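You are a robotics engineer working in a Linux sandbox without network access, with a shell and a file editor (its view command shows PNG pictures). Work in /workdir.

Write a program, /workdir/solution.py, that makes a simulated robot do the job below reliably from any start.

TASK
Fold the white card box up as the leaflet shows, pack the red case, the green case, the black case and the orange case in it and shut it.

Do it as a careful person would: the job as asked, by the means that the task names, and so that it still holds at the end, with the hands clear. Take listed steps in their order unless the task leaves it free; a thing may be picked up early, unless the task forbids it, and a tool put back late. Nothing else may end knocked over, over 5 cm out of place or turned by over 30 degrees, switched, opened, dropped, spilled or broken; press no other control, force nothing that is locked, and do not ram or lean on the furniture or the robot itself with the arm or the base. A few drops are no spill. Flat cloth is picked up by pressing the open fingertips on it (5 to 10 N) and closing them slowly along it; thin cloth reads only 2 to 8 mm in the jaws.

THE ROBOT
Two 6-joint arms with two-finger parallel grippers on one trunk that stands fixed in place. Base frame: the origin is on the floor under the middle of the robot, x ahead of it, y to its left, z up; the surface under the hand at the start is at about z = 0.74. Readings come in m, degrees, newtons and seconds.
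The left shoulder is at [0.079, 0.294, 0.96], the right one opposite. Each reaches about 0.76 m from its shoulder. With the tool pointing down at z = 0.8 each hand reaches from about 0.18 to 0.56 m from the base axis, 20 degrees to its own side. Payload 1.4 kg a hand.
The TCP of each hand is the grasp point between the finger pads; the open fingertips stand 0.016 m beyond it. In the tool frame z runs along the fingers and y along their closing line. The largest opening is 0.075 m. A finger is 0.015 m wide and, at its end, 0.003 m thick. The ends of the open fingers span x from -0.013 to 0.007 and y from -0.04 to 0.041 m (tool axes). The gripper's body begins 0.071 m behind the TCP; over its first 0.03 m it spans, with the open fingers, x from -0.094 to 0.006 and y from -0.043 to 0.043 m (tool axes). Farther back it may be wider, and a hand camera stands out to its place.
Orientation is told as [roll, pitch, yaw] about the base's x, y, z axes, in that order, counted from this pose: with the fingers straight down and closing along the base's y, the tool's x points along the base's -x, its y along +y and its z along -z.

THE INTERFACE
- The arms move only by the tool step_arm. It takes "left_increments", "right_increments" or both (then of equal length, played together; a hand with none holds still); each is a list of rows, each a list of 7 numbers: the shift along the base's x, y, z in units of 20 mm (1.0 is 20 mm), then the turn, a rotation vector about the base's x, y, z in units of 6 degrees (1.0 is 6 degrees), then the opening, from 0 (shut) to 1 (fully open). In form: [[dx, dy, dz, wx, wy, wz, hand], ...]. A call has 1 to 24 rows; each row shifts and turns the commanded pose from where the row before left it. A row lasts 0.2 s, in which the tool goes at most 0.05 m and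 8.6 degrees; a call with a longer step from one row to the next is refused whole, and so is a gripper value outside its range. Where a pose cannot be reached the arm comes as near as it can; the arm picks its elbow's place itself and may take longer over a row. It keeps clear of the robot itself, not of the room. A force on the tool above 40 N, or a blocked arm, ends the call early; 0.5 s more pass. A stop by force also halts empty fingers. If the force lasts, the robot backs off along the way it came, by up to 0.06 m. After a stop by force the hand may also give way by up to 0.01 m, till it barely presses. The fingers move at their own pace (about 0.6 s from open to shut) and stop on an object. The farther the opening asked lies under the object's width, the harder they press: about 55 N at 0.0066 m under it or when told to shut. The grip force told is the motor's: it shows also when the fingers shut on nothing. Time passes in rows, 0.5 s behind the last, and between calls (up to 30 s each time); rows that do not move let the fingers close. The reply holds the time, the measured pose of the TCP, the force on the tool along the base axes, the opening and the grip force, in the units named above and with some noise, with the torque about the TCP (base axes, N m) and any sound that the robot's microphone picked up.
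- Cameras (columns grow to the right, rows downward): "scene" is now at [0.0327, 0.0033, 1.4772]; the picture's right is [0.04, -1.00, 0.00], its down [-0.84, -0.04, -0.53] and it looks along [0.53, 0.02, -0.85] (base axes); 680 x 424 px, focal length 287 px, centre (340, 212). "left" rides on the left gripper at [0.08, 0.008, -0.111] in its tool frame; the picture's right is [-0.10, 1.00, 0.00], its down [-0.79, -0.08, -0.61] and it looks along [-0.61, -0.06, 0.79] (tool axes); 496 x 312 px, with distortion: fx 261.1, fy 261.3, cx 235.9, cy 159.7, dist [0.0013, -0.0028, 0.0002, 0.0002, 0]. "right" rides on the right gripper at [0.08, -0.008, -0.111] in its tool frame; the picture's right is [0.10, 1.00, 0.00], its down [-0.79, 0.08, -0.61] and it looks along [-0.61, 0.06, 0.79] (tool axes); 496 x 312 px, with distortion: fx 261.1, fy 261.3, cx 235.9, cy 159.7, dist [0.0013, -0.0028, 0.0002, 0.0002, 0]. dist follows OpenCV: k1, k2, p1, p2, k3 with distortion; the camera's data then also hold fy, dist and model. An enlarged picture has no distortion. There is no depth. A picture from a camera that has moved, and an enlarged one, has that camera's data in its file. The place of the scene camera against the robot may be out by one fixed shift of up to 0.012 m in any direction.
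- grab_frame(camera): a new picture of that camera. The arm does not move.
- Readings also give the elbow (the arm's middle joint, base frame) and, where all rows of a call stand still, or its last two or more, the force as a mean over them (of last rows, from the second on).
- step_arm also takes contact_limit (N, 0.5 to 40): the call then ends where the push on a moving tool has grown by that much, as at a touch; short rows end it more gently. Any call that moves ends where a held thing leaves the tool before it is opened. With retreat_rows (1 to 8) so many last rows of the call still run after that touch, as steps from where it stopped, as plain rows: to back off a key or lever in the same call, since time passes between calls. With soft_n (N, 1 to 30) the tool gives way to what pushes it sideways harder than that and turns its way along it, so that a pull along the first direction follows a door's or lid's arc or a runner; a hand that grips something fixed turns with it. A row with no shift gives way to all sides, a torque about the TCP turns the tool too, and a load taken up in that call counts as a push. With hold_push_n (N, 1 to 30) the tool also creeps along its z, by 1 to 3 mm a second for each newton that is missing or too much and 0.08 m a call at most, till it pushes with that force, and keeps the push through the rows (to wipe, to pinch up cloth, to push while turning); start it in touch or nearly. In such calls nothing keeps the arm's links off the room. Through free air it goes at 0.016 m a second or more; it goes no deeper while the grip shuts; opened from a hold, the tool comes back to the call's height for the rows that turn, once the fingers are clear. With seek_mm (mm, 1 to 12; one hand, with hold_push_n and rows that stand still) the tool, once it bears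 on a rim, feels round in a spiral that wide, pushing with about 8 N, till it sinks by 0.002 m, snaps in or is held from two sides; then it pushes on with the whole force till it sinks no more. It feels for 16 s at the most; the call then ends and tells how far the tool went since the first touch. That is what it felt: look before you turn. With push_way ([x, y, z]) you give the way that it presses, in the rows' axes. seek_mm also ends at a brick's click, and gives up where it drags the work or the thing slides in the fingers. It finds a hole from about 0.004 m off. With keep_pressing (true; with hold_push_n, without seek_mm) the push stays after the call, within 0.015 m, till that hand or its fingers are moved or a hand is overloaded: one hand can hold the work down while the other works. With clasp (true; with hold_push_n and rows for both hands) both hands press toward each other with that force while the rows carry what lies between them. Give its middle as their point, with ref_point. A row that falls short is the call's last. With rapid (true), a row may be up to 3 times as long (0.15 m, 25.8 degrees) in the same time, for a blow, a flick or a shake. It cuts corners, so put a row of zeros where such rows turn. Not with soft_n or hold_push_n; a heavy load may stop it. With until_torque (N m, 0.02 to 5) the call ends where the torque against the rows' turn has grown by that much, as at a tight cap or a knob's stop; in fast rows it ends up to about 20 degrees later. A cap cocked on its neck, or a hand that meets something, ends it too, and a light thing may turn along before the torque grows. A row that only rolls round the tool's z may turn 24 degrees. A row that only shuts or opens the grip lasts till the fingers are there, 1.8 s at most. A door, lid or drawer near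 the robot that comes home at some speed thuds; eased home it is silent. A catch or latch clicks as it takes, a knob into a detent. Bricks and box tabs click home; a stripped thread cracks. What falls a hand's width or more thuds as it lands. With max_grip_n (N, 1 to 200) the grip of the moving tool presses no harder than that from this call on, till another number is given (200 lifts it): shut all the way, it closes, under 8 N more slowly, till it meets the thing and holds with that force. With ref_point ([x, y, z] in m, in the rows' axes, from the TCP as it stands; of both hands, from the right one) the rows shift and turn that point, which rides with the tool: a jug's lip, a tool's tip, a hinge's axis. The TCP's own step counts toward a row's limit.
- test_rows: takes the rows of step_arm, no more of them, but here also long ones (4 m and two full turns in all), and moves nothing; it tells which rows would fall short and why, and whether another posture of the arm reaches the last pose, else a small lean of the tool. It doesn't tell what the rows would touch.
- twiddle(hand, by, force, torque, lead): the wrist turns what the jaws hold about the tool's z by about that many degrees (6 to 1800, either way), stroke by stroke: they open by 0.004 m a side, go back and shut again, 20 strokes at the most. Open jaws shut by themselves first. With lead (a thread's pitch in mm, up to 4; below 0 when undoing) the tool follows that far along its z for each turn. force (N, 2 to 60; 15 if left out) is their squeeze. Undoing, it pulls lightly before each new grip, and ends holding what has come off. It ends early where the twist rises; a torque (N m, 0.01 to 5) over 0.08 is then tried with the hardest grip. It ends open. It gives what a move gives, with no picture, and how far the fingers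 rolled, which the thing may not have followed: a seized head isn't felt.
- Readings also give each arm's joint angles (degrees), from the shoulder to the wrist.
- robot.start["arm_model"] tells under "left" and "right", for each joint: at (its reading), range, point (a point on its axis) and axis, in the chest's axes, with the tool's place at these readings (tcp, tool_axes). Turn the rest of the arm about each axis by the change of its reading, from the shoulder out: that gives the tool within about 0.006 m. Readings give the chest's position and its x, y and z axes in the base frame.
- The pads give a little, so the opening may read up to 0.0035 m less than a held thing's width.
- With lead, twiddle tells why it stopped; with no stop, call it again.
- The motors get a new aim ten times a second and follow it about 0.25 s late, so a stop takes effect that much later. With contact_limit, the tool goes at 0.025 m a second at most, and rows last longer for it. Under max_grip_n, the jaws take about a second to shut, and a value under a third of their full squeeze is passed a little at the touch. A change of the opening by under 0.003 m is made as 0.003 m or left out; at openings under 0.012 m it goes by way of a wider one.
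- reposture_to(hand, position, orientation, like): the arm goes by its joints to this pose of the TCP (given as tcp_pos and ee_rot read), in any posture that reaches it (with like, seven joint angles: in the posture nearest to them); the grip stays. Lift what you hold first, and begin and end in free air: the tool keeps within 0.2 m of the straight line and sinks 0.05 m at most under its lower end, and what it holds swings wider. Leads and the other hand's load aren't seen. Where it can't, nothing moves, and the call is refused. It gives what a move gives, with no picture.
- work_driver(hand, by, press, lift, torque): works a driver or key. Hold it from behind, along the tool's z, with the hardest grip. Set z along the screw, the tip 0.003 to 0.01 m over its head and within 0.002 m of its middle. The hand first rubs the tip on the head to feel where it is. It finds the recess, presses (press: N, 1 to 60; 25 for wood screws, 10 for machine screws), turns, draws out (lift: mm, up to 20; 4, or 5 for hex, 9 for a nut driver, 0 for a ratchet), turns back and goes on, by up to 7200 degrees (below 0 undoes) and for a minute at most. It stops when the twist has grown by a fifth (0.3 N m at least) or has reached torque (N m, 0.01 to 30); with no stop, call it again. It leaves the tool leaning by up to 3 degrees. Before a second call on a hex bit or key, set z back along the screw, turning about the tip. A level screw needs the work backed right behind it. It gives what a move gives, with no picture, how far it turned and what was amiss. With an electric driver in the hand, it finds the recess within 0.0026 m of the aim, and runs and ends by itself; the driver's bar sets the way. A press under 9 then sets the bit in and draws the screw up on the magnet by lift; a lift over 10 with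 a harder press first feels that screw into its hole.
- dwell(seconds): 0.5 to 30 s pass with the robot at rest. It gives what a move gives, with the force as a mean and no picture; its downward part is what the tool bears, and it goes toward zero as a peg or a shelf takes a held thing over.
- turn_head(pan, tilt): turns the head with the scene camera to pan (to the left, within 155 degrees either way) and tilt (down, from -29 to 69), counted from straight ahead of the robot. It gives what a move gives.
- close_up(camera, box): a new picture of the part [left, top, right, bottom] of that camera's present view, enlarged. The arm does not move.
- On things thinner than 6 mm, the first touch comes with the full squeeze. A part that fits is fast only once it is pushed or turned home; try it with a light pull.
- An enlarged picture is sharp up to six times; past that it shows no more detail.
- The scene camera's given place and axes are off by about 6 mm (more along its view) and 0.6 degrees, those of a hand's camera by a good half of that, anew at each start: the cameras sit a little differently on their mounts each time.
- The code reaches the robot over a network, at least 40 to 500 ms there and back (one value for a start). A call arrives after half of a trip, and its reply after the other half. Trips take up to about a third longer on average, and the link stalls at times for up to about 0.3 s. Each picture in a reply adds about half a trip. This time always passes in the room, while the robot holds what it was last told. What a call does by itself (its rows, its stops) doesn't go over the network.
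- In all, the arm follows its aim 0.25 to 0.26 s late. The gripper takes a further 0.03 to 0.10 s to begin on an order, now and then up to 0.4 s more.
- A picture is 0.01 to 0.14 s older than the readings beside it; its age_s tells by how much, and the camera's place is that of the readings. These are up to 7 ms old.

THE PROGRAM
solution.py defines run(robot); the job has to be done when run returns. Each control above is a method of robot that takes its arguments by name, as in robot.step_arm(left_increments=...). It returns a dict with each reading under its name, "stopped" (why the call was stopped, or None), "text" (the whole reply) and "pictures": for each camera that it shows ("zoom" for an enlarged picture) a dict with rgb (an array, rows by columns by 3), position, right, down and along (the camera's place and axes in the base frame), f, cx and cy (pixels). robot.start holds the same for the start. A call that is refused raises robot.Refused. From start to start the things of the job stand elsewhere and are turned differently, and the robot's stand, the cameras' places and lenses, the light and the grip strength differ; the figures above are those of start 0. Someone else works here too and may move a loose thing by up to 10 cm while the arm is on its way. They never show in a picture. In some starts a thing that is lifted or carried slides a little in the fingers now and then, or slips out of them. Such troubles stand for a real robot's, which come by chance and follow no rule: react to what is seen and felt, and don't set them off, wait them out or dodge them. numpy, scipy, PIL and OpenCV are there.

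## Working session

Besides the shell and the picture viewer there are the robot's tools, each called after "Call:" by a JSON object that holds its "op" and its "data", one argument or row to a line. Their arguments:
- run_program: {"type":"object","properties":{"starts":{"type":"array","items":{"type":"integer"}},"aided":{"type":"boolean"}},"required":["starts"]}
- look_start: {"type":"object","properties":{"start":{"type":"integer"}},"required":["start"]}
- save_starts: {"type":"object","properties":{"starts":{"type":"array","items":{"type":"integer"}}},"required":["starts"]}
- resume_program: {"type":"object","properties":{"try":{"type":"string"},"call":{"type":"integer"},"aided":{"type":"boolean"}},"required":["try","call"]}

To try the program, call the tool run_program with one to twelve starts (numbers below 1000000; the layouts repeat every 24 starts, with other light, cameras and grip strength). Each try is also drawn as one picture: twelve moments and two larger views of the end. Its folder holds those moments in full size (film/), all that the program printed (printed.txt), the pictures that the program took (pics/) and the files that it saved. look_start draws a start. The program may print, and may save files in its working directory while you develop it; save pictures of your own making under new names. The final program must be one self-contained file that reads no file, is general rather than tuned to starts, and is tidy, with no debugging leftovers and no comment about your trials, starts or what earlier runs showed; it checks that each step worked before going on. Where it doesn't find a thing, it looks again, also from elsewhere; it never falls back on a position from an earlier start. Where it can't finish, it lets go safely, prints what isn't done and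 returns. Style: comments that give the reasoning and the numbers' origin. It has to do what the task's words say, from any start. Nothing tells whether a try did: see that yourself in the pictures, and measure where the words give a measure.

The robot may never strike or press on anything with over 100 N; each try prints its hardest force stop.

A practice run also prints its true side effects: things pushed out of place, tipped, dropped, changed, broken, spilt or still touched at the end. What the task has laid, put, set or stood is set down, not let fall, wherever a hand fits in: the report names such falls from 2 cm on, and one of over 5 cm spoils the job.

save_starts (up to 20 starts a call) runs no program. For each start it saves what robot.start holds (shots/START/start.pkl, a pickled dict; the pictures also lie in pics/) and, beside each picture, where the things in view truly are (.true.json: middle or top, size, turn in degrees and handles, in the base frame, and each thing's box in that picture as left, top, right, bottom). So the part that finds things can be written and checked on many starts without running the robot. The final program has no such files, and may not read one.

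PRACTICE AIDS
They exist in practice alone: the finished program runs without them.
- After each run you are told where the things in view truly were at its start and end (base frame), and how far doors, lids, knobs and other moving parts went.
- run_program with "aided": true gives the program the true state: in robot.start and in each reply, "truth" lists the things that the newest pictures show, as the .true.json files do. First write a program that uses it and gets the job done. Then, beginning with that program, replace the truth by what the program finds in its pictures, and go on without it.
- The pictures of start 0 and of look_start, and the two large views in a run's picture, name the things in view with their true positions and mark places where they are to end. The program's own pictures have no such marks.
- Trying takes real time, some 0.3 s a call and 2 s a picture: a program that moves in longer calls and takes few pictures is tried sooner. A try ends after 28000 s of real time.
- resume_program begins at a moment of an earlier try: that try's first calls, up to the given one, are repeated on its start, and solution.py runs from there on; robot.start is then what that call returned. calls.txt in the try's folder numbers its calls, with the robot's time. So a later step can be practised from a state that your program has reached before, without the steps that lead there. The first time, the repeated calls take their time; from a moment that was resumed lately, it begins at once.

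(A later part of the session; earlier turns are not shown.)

```bash
cd /workdir && cat src/b_move.py
```

```text
# ---------------------------------------------------------------- motion

STIFFNESS = np.array([80.0, 80, 80, 10, 10, 10])        # N m per radian, from pressing on a table
GIVE = rad([0, 0, 0, 0.8, 0.8, 0.8])                    # per N m: what the wrist gives unread
SOFTEST = 180                                           # N per m, across the tool
FRICTION = rad([0.25, 0.62, 0.40, 0.25, 0.35, 0.35])    # how far a moving joint trails its command


class Way:
    """A waypoint: place and axes of the fingers' end, opening (m), push on the work (N)."""

    def __init__(self, p=None, R=None, gap=None, push=(0, 0, 0)):
        self.p = None if p is None else np.array(p, float)
        self.R, self.gap, self.push = R, gap, np.array(push, float)

    def after(self, last):
        return Way(last.p if self.p is None else self.p, last.R if self.R is None else self.R,
                   last.gap if self.gap is None else self.gap, self.push)

    def toward(self, other, t):
        return Way(self.p + t * (other.p - self.p), turn(t * turn_vector(other.R @ self.R.T)) @ self.R,
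                   self.gap + t * (other.gap - self.gap), self.push + t * (other.push - self.push))

    def moved(self, *shift):
        return Way(self.p + np.ravel(shift), self.R, self.gap)


def dense(ways, step):
    """The same path with its waypoints about step (m) apart."""
    far = np.r_[0, np.cumsum([np.linalg.norm(b.p - a.p) for a, b in zip(ways, ways[1:])])]
    at = np.interp(np.linspace(0, far[-1], int(far[-1] / step) + 2), far, np.arange(len(ways)))
    return [ways[i].toward(ways[i + 1], t - i) for t, i in zip(at, np.minimum(at.astype(int), len(ways) - 2))]


def bending(hand, q, push):
    """How far the command must lie beyond the joints for this push."""
    points, axes, p, _ = chain(hand, q)
    return np.cross(axes, p - points) @ push * (1 / STIFFNESS + GIVE)


class Arm:
    """One arm: where it truly is, and the commands that bring it to a true pose."""

    def __init__(self, hand, reply):
        self.hand = hand
        self.offset = np.zeros(6)      # true joint angles less their readings
        self.shift = np.zeros(3)       # true place of the arm's foot less the nominal one
        self.droop = np.zeros(6)       # readings less commands, apart from friction
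        self.read(reply)
        self.restart(self.told)

    def read(self, reply):
        R = from_angles(*reply[self.hand + "_ee_rot"])
        self.told = (np.array(reply[self.hand + "_tcp_pos"]) + R @ TIP, R)
        self.q = inverse(self.hand, *self.told)
        if self.q is None:
            self.q = rad(np.delete(reply[self.hand + "_joint angles"], 2))
        self.gap = reply[self.hand + "_opening"]
        # A grip on something thicker than doubled card is a grip on a case.
        self.laden = reply[self.hand + "_grip_force"] > 12 and self.gap > 0.014
        self.force = np.array(reply[self.hand + "_wrist_force"])  #dev

    def restart(self, command):
        """Go on from where the arm is, with this pose as the robot's present command."""
        q = inverse(self.hand, *command)
        self.command, self.q_command = command, self.q.copy() if q is None else q
        self.q_aim, self.way = self.q.copy(), np.zeros(6)   # the readings aimed at; which way each joint last turned
        self.goal = Way(*self.pose(), min(self.gap, GAP))

    def without(self, rows):
        """The command as it stands if these last rows have not been carried out."""
        p, R = self.command
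        tcp = p - R @ TIP
        for row in rows[::-1]:
            tcp, R = tcp - 0.02 * row[:3], turn(-rad(6) * row[3:6]) @ R
        return tcp + R @ TIP, R

    def true(self, q):
        """The true pose at these readings of the joints."""
        p, R = forward(self.hand, q + self.offset)
        return p + self.shift, R

    def joints(self, p, R):
        """The readings of the joints at this true pose, or None."""
        q = inverse(self.hand, p - self.shift, R)
        return None if q is None else q - self.offset

    def spare(self, p, R):
        """Degrees left to the nearest joint limit; a nearly straight elbow counts as one."""
        q = self.joints(p, R)
        return -90.0 if q is None else deg(min((q - LOW).min(), (HIGH - q).min(), q[2] - rad(22)))

    def pose(self):
        """Where the fingers are now; the joints' lag behind their command tells the load on the wrist."""
        torque = STIFFNESS * (self.q - self.q_command - self.droop + self.way * FRICTION)
        return self.true(self.q + sag(self.hand, self.q) + GIVE * torque)

    def reading_for(self, p, R):
        """The readings that put the sagging hand at this pose."""
        if self.spare(p, R) < -3:
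            raise Trouble(f"the {self.hand} hand can't reach {np.round(p, 3)}")
        q = self.joints(p, R)
        return q - sag(self.hand, q + self.offset)

    def row(self, goal):
        """The row that leads on to goal, with friction and the wanted push allowed for."""
        q = self.reading_for(goal.p, goal.R)
        self.way = np.clip(self.way + (q - self.q_aim) / rad(0.15), -1, 1)
        self.q_aim, self.goal = q, goal
        return self.row_to(q + self.way * FRICTION - self.droop + bending(self.hand, q, goal.push))

    def row_to(self, q):
        """The row, in its units of 20 mm and 6 degrees, that takes the command to these joint angles."""
        self.q_command = np.clip(q, LOW + 0.005, HIGH - 0.005)
        (p0, R0), (p, R) = self.command, forward(self.hand, self.q_command)
        self.command = (p, R)
        shift, spin = (p - R @ TIP) - (p0 - R0 @ TIP), turn_vector(R @ R0.T)
        return [*(shift / 0.02).tolist(), *(deg(spin) / 6).tolist(), float(np.clip(self.goal.gap / GAP, 0, 1))]

    def trial_rows(self, ways, shift):
        """The rows for these waypoints, with nothing changed in the arm's state."""
        twin = copy(self)
        return [twin.row(Way(w.p + shift, w.R, w.gap, w.push)) for w in ways]

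    def miss(self):
        return self.pose()[0] - self.goal.p


def number_after(words, text):
    found = re.search(words + r" (\d+\.?\d*)", text)
    return float(found.group(1)) if found else 1.0


class Body:
    """Both arms, moved together along waypoints."""

    def __init__(self, robot):
        self.robot = robot
        self.arm = {h: Arm(h, robot.start) for h in HANDS}
        self.clicked = False    # the front wall's tabs have been heard to go home
        self.adrift = set()     # hands whose command is no longer known exactly
        self.firmness = 1.0     # the share of its full force with which a hand holds the card down

    def send(self, rows, carrying=False, **options):
        """One row a step for each hand; gives the number of steps done, which is less after a harmless stop."""
        pieces, steps = {h: [] for h in rows}, []
        for i, step in enumerate(np.array(list(rows.values())).swapaxes(0, 1)):
            # A row may go 2.5 units and turn 1.43, and a call may have 24 rows.
            count = int((np.linalg.norm(step[:, :6].reshape(-1, 2, 3), axis=2) / [2.4, 1.4]).max()) + 1
            for h, row in zip(rows, step):
                pieces[h] += [[*(row[:6] / count).tolist(), float(row[6])]] * count
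            steps += [i] * count
        size = int(np.ceil(len(steps) / np.ceil(len(steps) / 24)))
        for i in range(0, len(steps), size):
            reply = self.robot.step_arm(**{h + "_increments": r[i:i + size] for h, r in pieces.items()}, **options)
            for arm in self.arm.values():
                arm.read(reply)
            self.clicked |= bool(re.search("heard.*click", reply["text"]))
            stop = reply["stopped"] or "; ".join(re.findall(".*out of reach.*", reply["text"]))
            if stop:
                last = min(i + int(number_after("row", stop)), len(steps)) - 1
                self.take_stop(stop, {h: np.array(r[last:]) for h, r in pieces.items()}, carrying)
                return steps[last] + ("out of reach" in stop)
        return steps[-1] + 1

    def take_stop(self, stop, left_over, carrying):
        """Follow the robot's command after a call that ended early, and judge whether the move may go on.

        A row that falls short leaves the command where it got to. A little of that does no harm, since
        the command lies well beyond the work to make the soft arm push. Any other stop sets both hands'
        commands to the poses that are read. Card that slides between the fingers makes such a stop, as
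        a lost load does, and does no harm either.
        """
        log("STOP", stop[:150]); stop_info(self, stop)  #dev
        if "out of reach" in stop:
            short = number_after("short by", stop)
            for h, rows in left_over.items():
                rows[0] *= min(short / (0.02 * np.linalg.norm(rows[0, :3]) + 1e-6), 1) * (f"{h} hand" in stop)
                self.arm[h].restart(self.arm[h].without(rows))
            harmless = short <= 0.012
        else:
            for arm in self.arm.values():
                arm.restart(arm.told)
            harmless = "left the tool" in stop and not carrying
        if "force on the tool" in stop:     # the joints' friction adds to a hold's reading, so later holds are eased
            self.firmness = max(self.firmness - 0.07, 0.8)
        self.adrift = set(HANDS)
        if not harmless:
            raise Trouble(f"a move was cut short: {stop}")

    def swing_to(self, hand, way):
        """Let the robot find its own way through free air. Unlike rows, which are relative, this sets the command anew."""
        arm = copy(self.arm[hand])
        arm.row(way)
        p, R = arm.command
        angles = Rotation.from_matrix(R @ DOWN).as_euler("xyz", degrees=True)
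        with suppress(self.robot.Refused):
            arm.read(self.robot.reposture_to(hand=hand, position=(p - R @ TIP).tolist(), orientation=angles.tolist(),
                                             like=np.insert(deg(arm.q_command), 2, 0).tolist()))
            self.arm[hand] = arm
            self.adrift.discard(hand)
            log('   realigned', hand, (arm.miss() * 1000).round(), deg(arm.droop))  #dev

    def move(self, paths, step=0.015, spin=5.0, rest=0, **options):
        """Straight lines through each hand's waypoints, step (m) and spin (degrees) a row at most."""
        paths = {h: [p] if isinstance(p, Way) else p for h, p in paths.items()}
        last = {h: self.arm[h].goal for h in paths}
        goals = {h: [] for h in paths}
        for i in range(max(map(len, paths.values()))):
            ends = {h: p[i].after(last[h]) if i < len(p) else last[h] for h, p in paths.items()}
            count = max(max(np.linalg.norm(e.p - last[h].p) / step,
                            deg(np.linalg.norm(turn_vector(e.R @ last[h].R.T))) / spin,
                            np.linalg.norm(e.push - last[h].push) / 3,
                            abs(e.gap - last[h].gap) / 0.025, 1) for h, e in ends.items())
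            count = int(np.ceil(count - 1e-6))
            for h, e in ends.items():
                goals[h] += [last[h].toward(e, (k + 1) / count) for k in range(count)]
            last = ends
        for h in paths:
            for g in goals[h]:
                self.arm[h].reading_for(g.p, g.R)
        goals = {h: g + g[-1:] * rest for h, g in goals.items()}
        ends = {h: last.get(h, self.arm[h].goal) for h in HANDS}
        for _ in range(12):
            done = self.send({h: [self.arm[h].row(g) for g in ways] for h, ways in goals.items()}, **options)
            count = max(map(len, goals.values())) - done
            if count == 0:
                for h in goals:
                    self.arm[h].goal = ends[h]
                return
            goals = {h: goals[h][done:] if h in goals else [ends[h]] * count for h in HANDS}
        raise Trouble("a move was cut short again and again")

    def travel(self, paths, **options):
        """A brisk move through free air; the miss at its end tells how the arm droops."""
        self.move(paths, step=0.03, spin=6.0, **options)
        for h in paths:
            arm = self.arm[h]
            arm.droop += 0.35 * np.clip(arm.q - arm.q_aim, -0.03, 0.03)

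    def follow(self, hand, ways, most=2.2, backing=None):
        """Creep along close waypoints against a load that is known only roughly.

        Each step aims just beyond where the finger has got to, and its lag or lead corrects the
        push, so the soft arm never winds up far enough to shoot ahead.
        """
        arm, places = self.arm[hand], np.array([w.p for w in ways])
        ahead = [unit(d) for d in np.gradient(places, axis=0)]
        expected = [max(w.push @ d, 1.0) for w, d in zip(ways, ahead)]
        here, more = 0, 0.0
        self.move({hand: ways[0]}, step=0.004)
        for _ in range(2 * len(ways) + 10):
            way, direction, size = ways[here + 1], ahead[here + 1], expected[here + 1]
            # Friction between pad and card, 0.55 at best, limits how steeply an added push can lift.
            extra = np.r_[direction[:2], min(direction[2], 0.55 * np.hypot(*direction[:2]))]
            extra = more * (extra / (extra @ direction) if more > 0 else direction)
            goals = {hand: Way(way.p, way.R, way.gap, way.push + extra)}
            if backing:
                goals.update(backing(goals[hand]))
            self.move(goals)
            self.trace(hand, 2)  #dev
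            more = max(more - SOFTEST * arm.miss() @ direction, -size)
            distance = np.linalg.norm(places - arm.pose()[0], axis=1)
            here = distance.argmin()
            if here == len(ways) - 1:
                return True
            if distance[here] > 0.014 or more + size > most * max(expected):
                break
        return False

    def settle(self, hands, within=0.0015, tries=3):
        """Take up what is left of the miss, in free air."""
        for _ in range(tries):
            rows = {}
            for h in hands:
                arm = self.arm[h]
                if np.linalg.norm(arm.miss()) > within:
                    error = arm.q_aim - arm.q
                    way = np.where(abs(error) > rad(0.2), np.sign(error), arm.way)
                    q = arm.q_command + np.where(way * arm.way < 0, (way - arm.way) * FRICTION * 0.8, 0)
                    arm.way = way
                    rows[h] = [arm.row_to(q + np.where(abs(error) > rad(0.12), 0.8 * error, 0))]
            if not rows:
                return
            self.send(rows)
```

```bash
cd /workdir && cp -r src src_ctx18 && grep -l "held thing left" runs/*/printed.txt | tr '\n' ' '; echo; echo; grep -l "folded, packed" runs/*/printed.txt | wc -l; cat src/d_model.py; sed -n 1,130p src/e_sight.py
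```

```text
runs/031_start11/printed.txt runs/039_start11/printed.txt runs/042_start11/printed.txt runs/043_start11/printed.txt runs/044_start11/printed.txt runs/045_start11/printed.txt runs/123_start49/printed.txt runs/126_start62/printed.txt runs/126_start63/printed.txt runs/131_start77/printed.txt runs/132_start20/printed.txt runs/150_start1033/printed.txt 

96


# ---------------------------------------------------------------- the box's panels
# Each panel: its parent, the middle of its crease, the way it extends from there, and its outline
# when flat. They are written in mm, as measured. The creases lie in the middle of the card's thickness.

Panel = namedtuple("Panel", "parent crease out outline")


def mirrored(half):
    return half + [(u, -v) for u, v in half[::-1]]


def box_panels():
    panels = {
        "floor": (None, (0, 0), (1, 0), mirrored([(-61.5, 86.5), (61.5, 86.5)])),
        "front wall": ("floor", (-61.5, 0), (-1, 0), mirrored([(-104.5, 87), (-61.5, 87)])),
        "wall top": ("front wall", (-104.5, 0), (-1, 0), mirrored([(-111.5, 84), (-104.5, 84)])),
        "inner wall": ("wall top", (-111.5, 0), (-1, 0), mirrored([(-151.5, 80.8), (-111.5, 84)])),
        "back wall": ("floor", (61.5, 0), (1, 0), mirrored([(61.5, 86.5), (104.5, 86.5)])),
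        "lid": ("back wall", (104.5, 0), (1, 0), mirrored([(104.5, 82.5), (216.5, 82.5)])),
        "flap": ("lid", (216.5, 0), (1, 0), mirrored([(216.5, 77.3), (251.3, 65)]))}
    for name, s in SIDE.items():
        for part, (parent, crease, out, outline) in {
            "side": ("floor", (0, 86.5), (0, 1), [(-58.5, 86.5), (-58.5, 129.5), (58.5, 129.5), (58.5, 86.5)]),
            "front ear": (name + " side", (-58.5, 108.7), (-1, 0),
                          [(-58.5, 90), (-113, 90), (-113, 117.8), (-93.3, 127.5), (-58.5, 127.5)]),
            "back ear": (name + " side", (58.5, 108.7), (1, 0),
                         [(58.5, 127.5), (89, 127.5), (108.8, 117.6), (108.8, 90), (58.5, 90)]),
            "wing": ("lid", (173, 82.5), (0, 1), [(111.5, 82.5), (116.5, 95.2), (125, 103), (135.5, 109.8),
                                                  (149, 116.6), (197, 116.6), (210.3, 82.5)])}.items():
            flip = np.array([1, s])
            panels[f"{name} {part}"] = (parent, crease * flip, out * flip, outline * flip)
    return {name: Panel(parent, np.r_[crease, 1.5] / 1000, np.r_[out, 0.0], np.c_[outline, [1.5] * len(outline)] / 1000)
            for name, (parent, crease, out, outline) in panels.items()}


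PANELS = box_panels()
SIDES = ("left side", "right side")
# Once its tabs are in their slots, the front wall holds these panels square.
LOCKED = dict.fromkeys(SIDES + ("left front ear", "right front ear", "front wall", "wall top", "inner wall"), 90.0)


def side_of(name):
    """1 for a panel of the box's left half, -1 for one of its right half."""
    return np.sign(PANELS[name].crease[1])


def family(name):
    """A panel and all that hang on it."""
    return [name] + [n for child in PANELS if PANELS[child].parent == name for n in family(child)]


def folding(name, angles):
    """Turn and shift that take a panel from the flat blank to its place at these crease angles."""
    parent, crease, out, _ = PANELS[name]
    if parent is None:
        return np.eye(3), np.zeros(3)
    R, t = folding(parent, angles)
    bend = turn(np.cross(out, [0, 0, 1.0]) * rad(angles.get(name, 0)))
    return R @ bend, R @ (crease - bend @ crease) + t


def folded(name, points, angles):
    R, t = folding(name, angles)
    return points @ R.T + t


EDGES = {name: np.insert(rim_points(panel.outline[:, :2], 0.008, 0.004, 0)[0], 2, CARD / 2, axis=1)
         for name, panel in PANELS.items()}


def extent(angles, leave=()):
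    """Points along the panels' edges, in the box frame."""
    return np.vstack([folded(name, points, angles) for name, points in EDGES.items() if name not in leave])


def standing_edges(angles, leave=()):
    """Those of the points that a finger can't pass over."""
    points = extent(angles, leave)
    return points[points[:, 2] > 0.006]


# ---------------------------------------------------------------- seeing the box

def facets(name):
    """Corners, middles, outward normals and kinds (1 white, 2 brown cut edge) of a flat panel's facets."""
    outline, up = PANELS[name].outline, np.array([0, 0, CARD / 2])
    creases = [(PANELS[n].crease, PANELS[n].out) for n in PANELS if n != "floor" and name in (n, PANELS[n].parent)]
    found = [(outline + s * up, s * unit(up), 1) for s in (1, -1)]
    for a, b in zip(outline, np.roll(outline, -1, 0)):
        normal = unit(np.cross(b - a, up))
        normal *= np.sign(normal @ (a - outline.mean(0)))
        creased = any(abs((a - middle) @ out) + abs((b - middle) @ out) < 0.001 for middle, out in creases)
        found.append((np.array([a + up, b + up, b - up, a - up]), normal, 2 - creased))
    corners, normals, kinds = zip(*found)
    starts = np.cumsum([0] + [len(c) for c in corners])
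    return np.vstack(corners), starts, np.array([c.mean(0) for c in corners]), np.array(normals), kinds


FACETS = {name: facets(name) for name in PANELS}


def draw_box(shape, eye, to_pixel, box, angles):
    """Paint the facets that face the eye, the lowest first, which is near enough from above."""
    canvas, found = np.zeros(shape, np.uint8), []
    for name, (corners, starts, middles, normals, kinds) in FACETS.items():
        R, t = folding(name, angles)
        middles, uv = middles @ R.T + t, np.round(to_pixel(box(corners @ R.T + t)) * 16).astype(np.int32)
        for i in np.nonzero(((box.local(eye) - middles) * (normals @ R.T)).sum(1) > 0)[0]:
            found.append((middles[i, 2], uv[starts[i]:starts[i + 1]], kinds[i]))
    for _, uv, kind in sorted(found, key=lambda facet: facet[0]):
        cv2.fillConvexPoly(canvas, uv, kind, shift=4)
    return canvas


def grown(mask, pixels):
    return cv2.dilate(mask.astype(np.uint8), cv2.getStructuringElement(cv2.MORPH_ELLIPSE, (2 * pixels + 1,) * 2))


def search_box(view, angles):
    """Slide and turn the box's outline over a top view: card inside it, table around it."""
    cell, half = 0.004, 72      # the pattern reaches a little beyond the blank's farthest corner, at 0.26 m
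    x, y = np.arange(-0.1, 1.0, cell), np.arange(-0.7, 0.7, cell)
    top = view.top_view(x, y, TABLE + CARD)
    table = blueness(top) > 0.17
    seen = (~table & (top[..., 0] > 2.0 * view.table_colour[0])).astype(np.float32) - table
    best = (-1, None)
    for yaw in rad(np.arange(0, 360, 3)):
        box = Frame(0.42, 0, yaw)
        shape = draw_box((2 * half + 1,) * 2, view.place,
                         lambda p: (view.ground(p, TABLE + CARD) - box.origin)[:, 1::-1] / cell + half, box, angles) > 0
        ring, band = grown(shape, 3) * ~shape, grown(~shape, 3) * shape
        pattern = (0.2 * shape / shape.sum() + 0.4 * band / band.sum() - 0.4 * ring / ring.sum()).astype(np.float32)
        _, score, _, (j, i) = cv2.minMaxLoc(cv2.matchTemplate(seen, pattern, cv2.TM_CCORR))
        if score > best[0]:
            best = (score, Frame(x[i + half], y[j + half], yaw))
    return best[1]


def align(difference, x, steps, blurs):
    """Gauss-Newton steps that shrink a blurred difference between a drawing and a picture.

    A number that changes nothing in the drawing keeps its value.
    """
    def blurred(x, blur):
        layers = cv2.resize(difference(x).astype(np.float32), None, fx=0.5, fy=0.5, interpolation=cv2.INTER_AREA)
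        return cv2.GaussianBlur(layers, (0, 0), blur).ravel()

    for blur in blurs:
        moves = np.diag(steps) * blur * 0.7
        J = np.array([blurred(x + d, blur) - blurred(x - d, blur) for d in moves]) / 2
        x = x - np.clip(np.linalg.solve(J @ J.T + 0.3 * np.eye(len(x)), J @ blurred(x, blur)), -3, 3) @ moves
    return x


class Sight:
    """A picture sorted into table, white card and brown cut edges, and the box that explains it."""

    def __init__(self, view):
        # Light and colour cast vary, so each hue is placed between the table's and that of the brightest card.
        self.view, blue, red = view, blueness(view.smooth), view.smooth[..., 0]
        table, card = blueness(view.table_colour), np.median(blue[red >= np.percentile(red, 92)])
        self.table = np.clip((blue - card) / (table - card) * 3 - 1, 0, 1) * (view.smooth[..., 2] > view.smooth[..., 1])
        # A cut edge is a thin line that is warmer than the card; a red or orange case is too wide for that.
        warm = cv2.GaussianBlur(np.maximum(card - blue, 0), (0, 0), 1)
        thin = cv2.morphologyEx(warm, cv2.MORPH_TOPHAT, cv2.getStructuringElement(cv2.MORPH_ELLIPSE, (11, 11)))
        self.brown = np.clip(thin / 0.1, 0, 1)
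        bright = np.clip(red / view.table_colour[0] - 1.3, 0, 1)
        self.white = bright * (1 - self.table) * np.clip(1.5 - abs(blue - card) / 0.1, 0, 1)

    def drawing(self, box, angles):
        return draw_box(self.table.shape, self.view.place, lambda p: self.view.pixel(p) - 0.5, box, angles)

    def score(self, box, angles):
        """How well the drawing agrees. The few cut edges count most: they alone show a panel against white card."""
        kinds = self.drawing(box, angles)
        return (self.white - self.table)[kinds == 1].sum() + (4 * self.brown - self.table)[kinds == 2].sum()

    def misfit(self, box, angles):
        """Table inside the outline and card just outside it, in pixels for each pixel of its length."""
        shape = self.drawing(box, angles) > 0
        inside, around = grown(~shape, 2) == 0, grown(shape, 12) > grown(shape, 2)
        length = max((grown(shape, 1) > shape).sum(), 1)
        return self.table[inside].sum() / length, self.white[around].sum() / length

    def refine(self, box, angles, free, blurs):
        """A better place, and better angles for the free panels."""
        # Other things say nothing about the outline, and a cut edge doesn't look brown beside the table.
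        known = np.clip(self.table + self.white + self.brown, 0, 1)
        inland = 1.5 * (1 - cv2.dilate(self.table, np.ones((7, 7))))

        def difference(x):
            kinds = self.drawing(Frame(*x[:3]), {**angles, **dict(zip(free, x[3:]))})
            return np.dstack([known * ((kinds == 0) - self.table), inland * ((kinds == 2) - self.brown)])

        x = align(difference, np.r_[box.x, box.y, box.yaw, [angles.get(name, 0) for name in free]],
                  [0.001, 0.001, 0.008] + [2.0] * len(free), blurs)
        return Frame(*x[:3]), {**angles, **dict(zip(free, np.maximum(x[3:], 0)))}

    def match(self, box, guesses, free):
        """From coarse to fine: first the place alone, then the angles too."""
        for blurs in ((5, 5, 3), (3, 2, 2)):
            angles = max(guesses, key=lambda guess: self.score(box, guess))
            box, angles = self.refine(box, angles, free if blurs[0] < 5 else [], blurs)
        return self.refine(box, angles, free, (2, 1, 1, 1))

    def fit(self, box, guesses, free):
        """Place and angles, from the likeliest guess at the angles; if that leaves a doubt, from each in turn."""
        best = self.match(box, guesses, free)
        for guess in guesses[1:]:
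```

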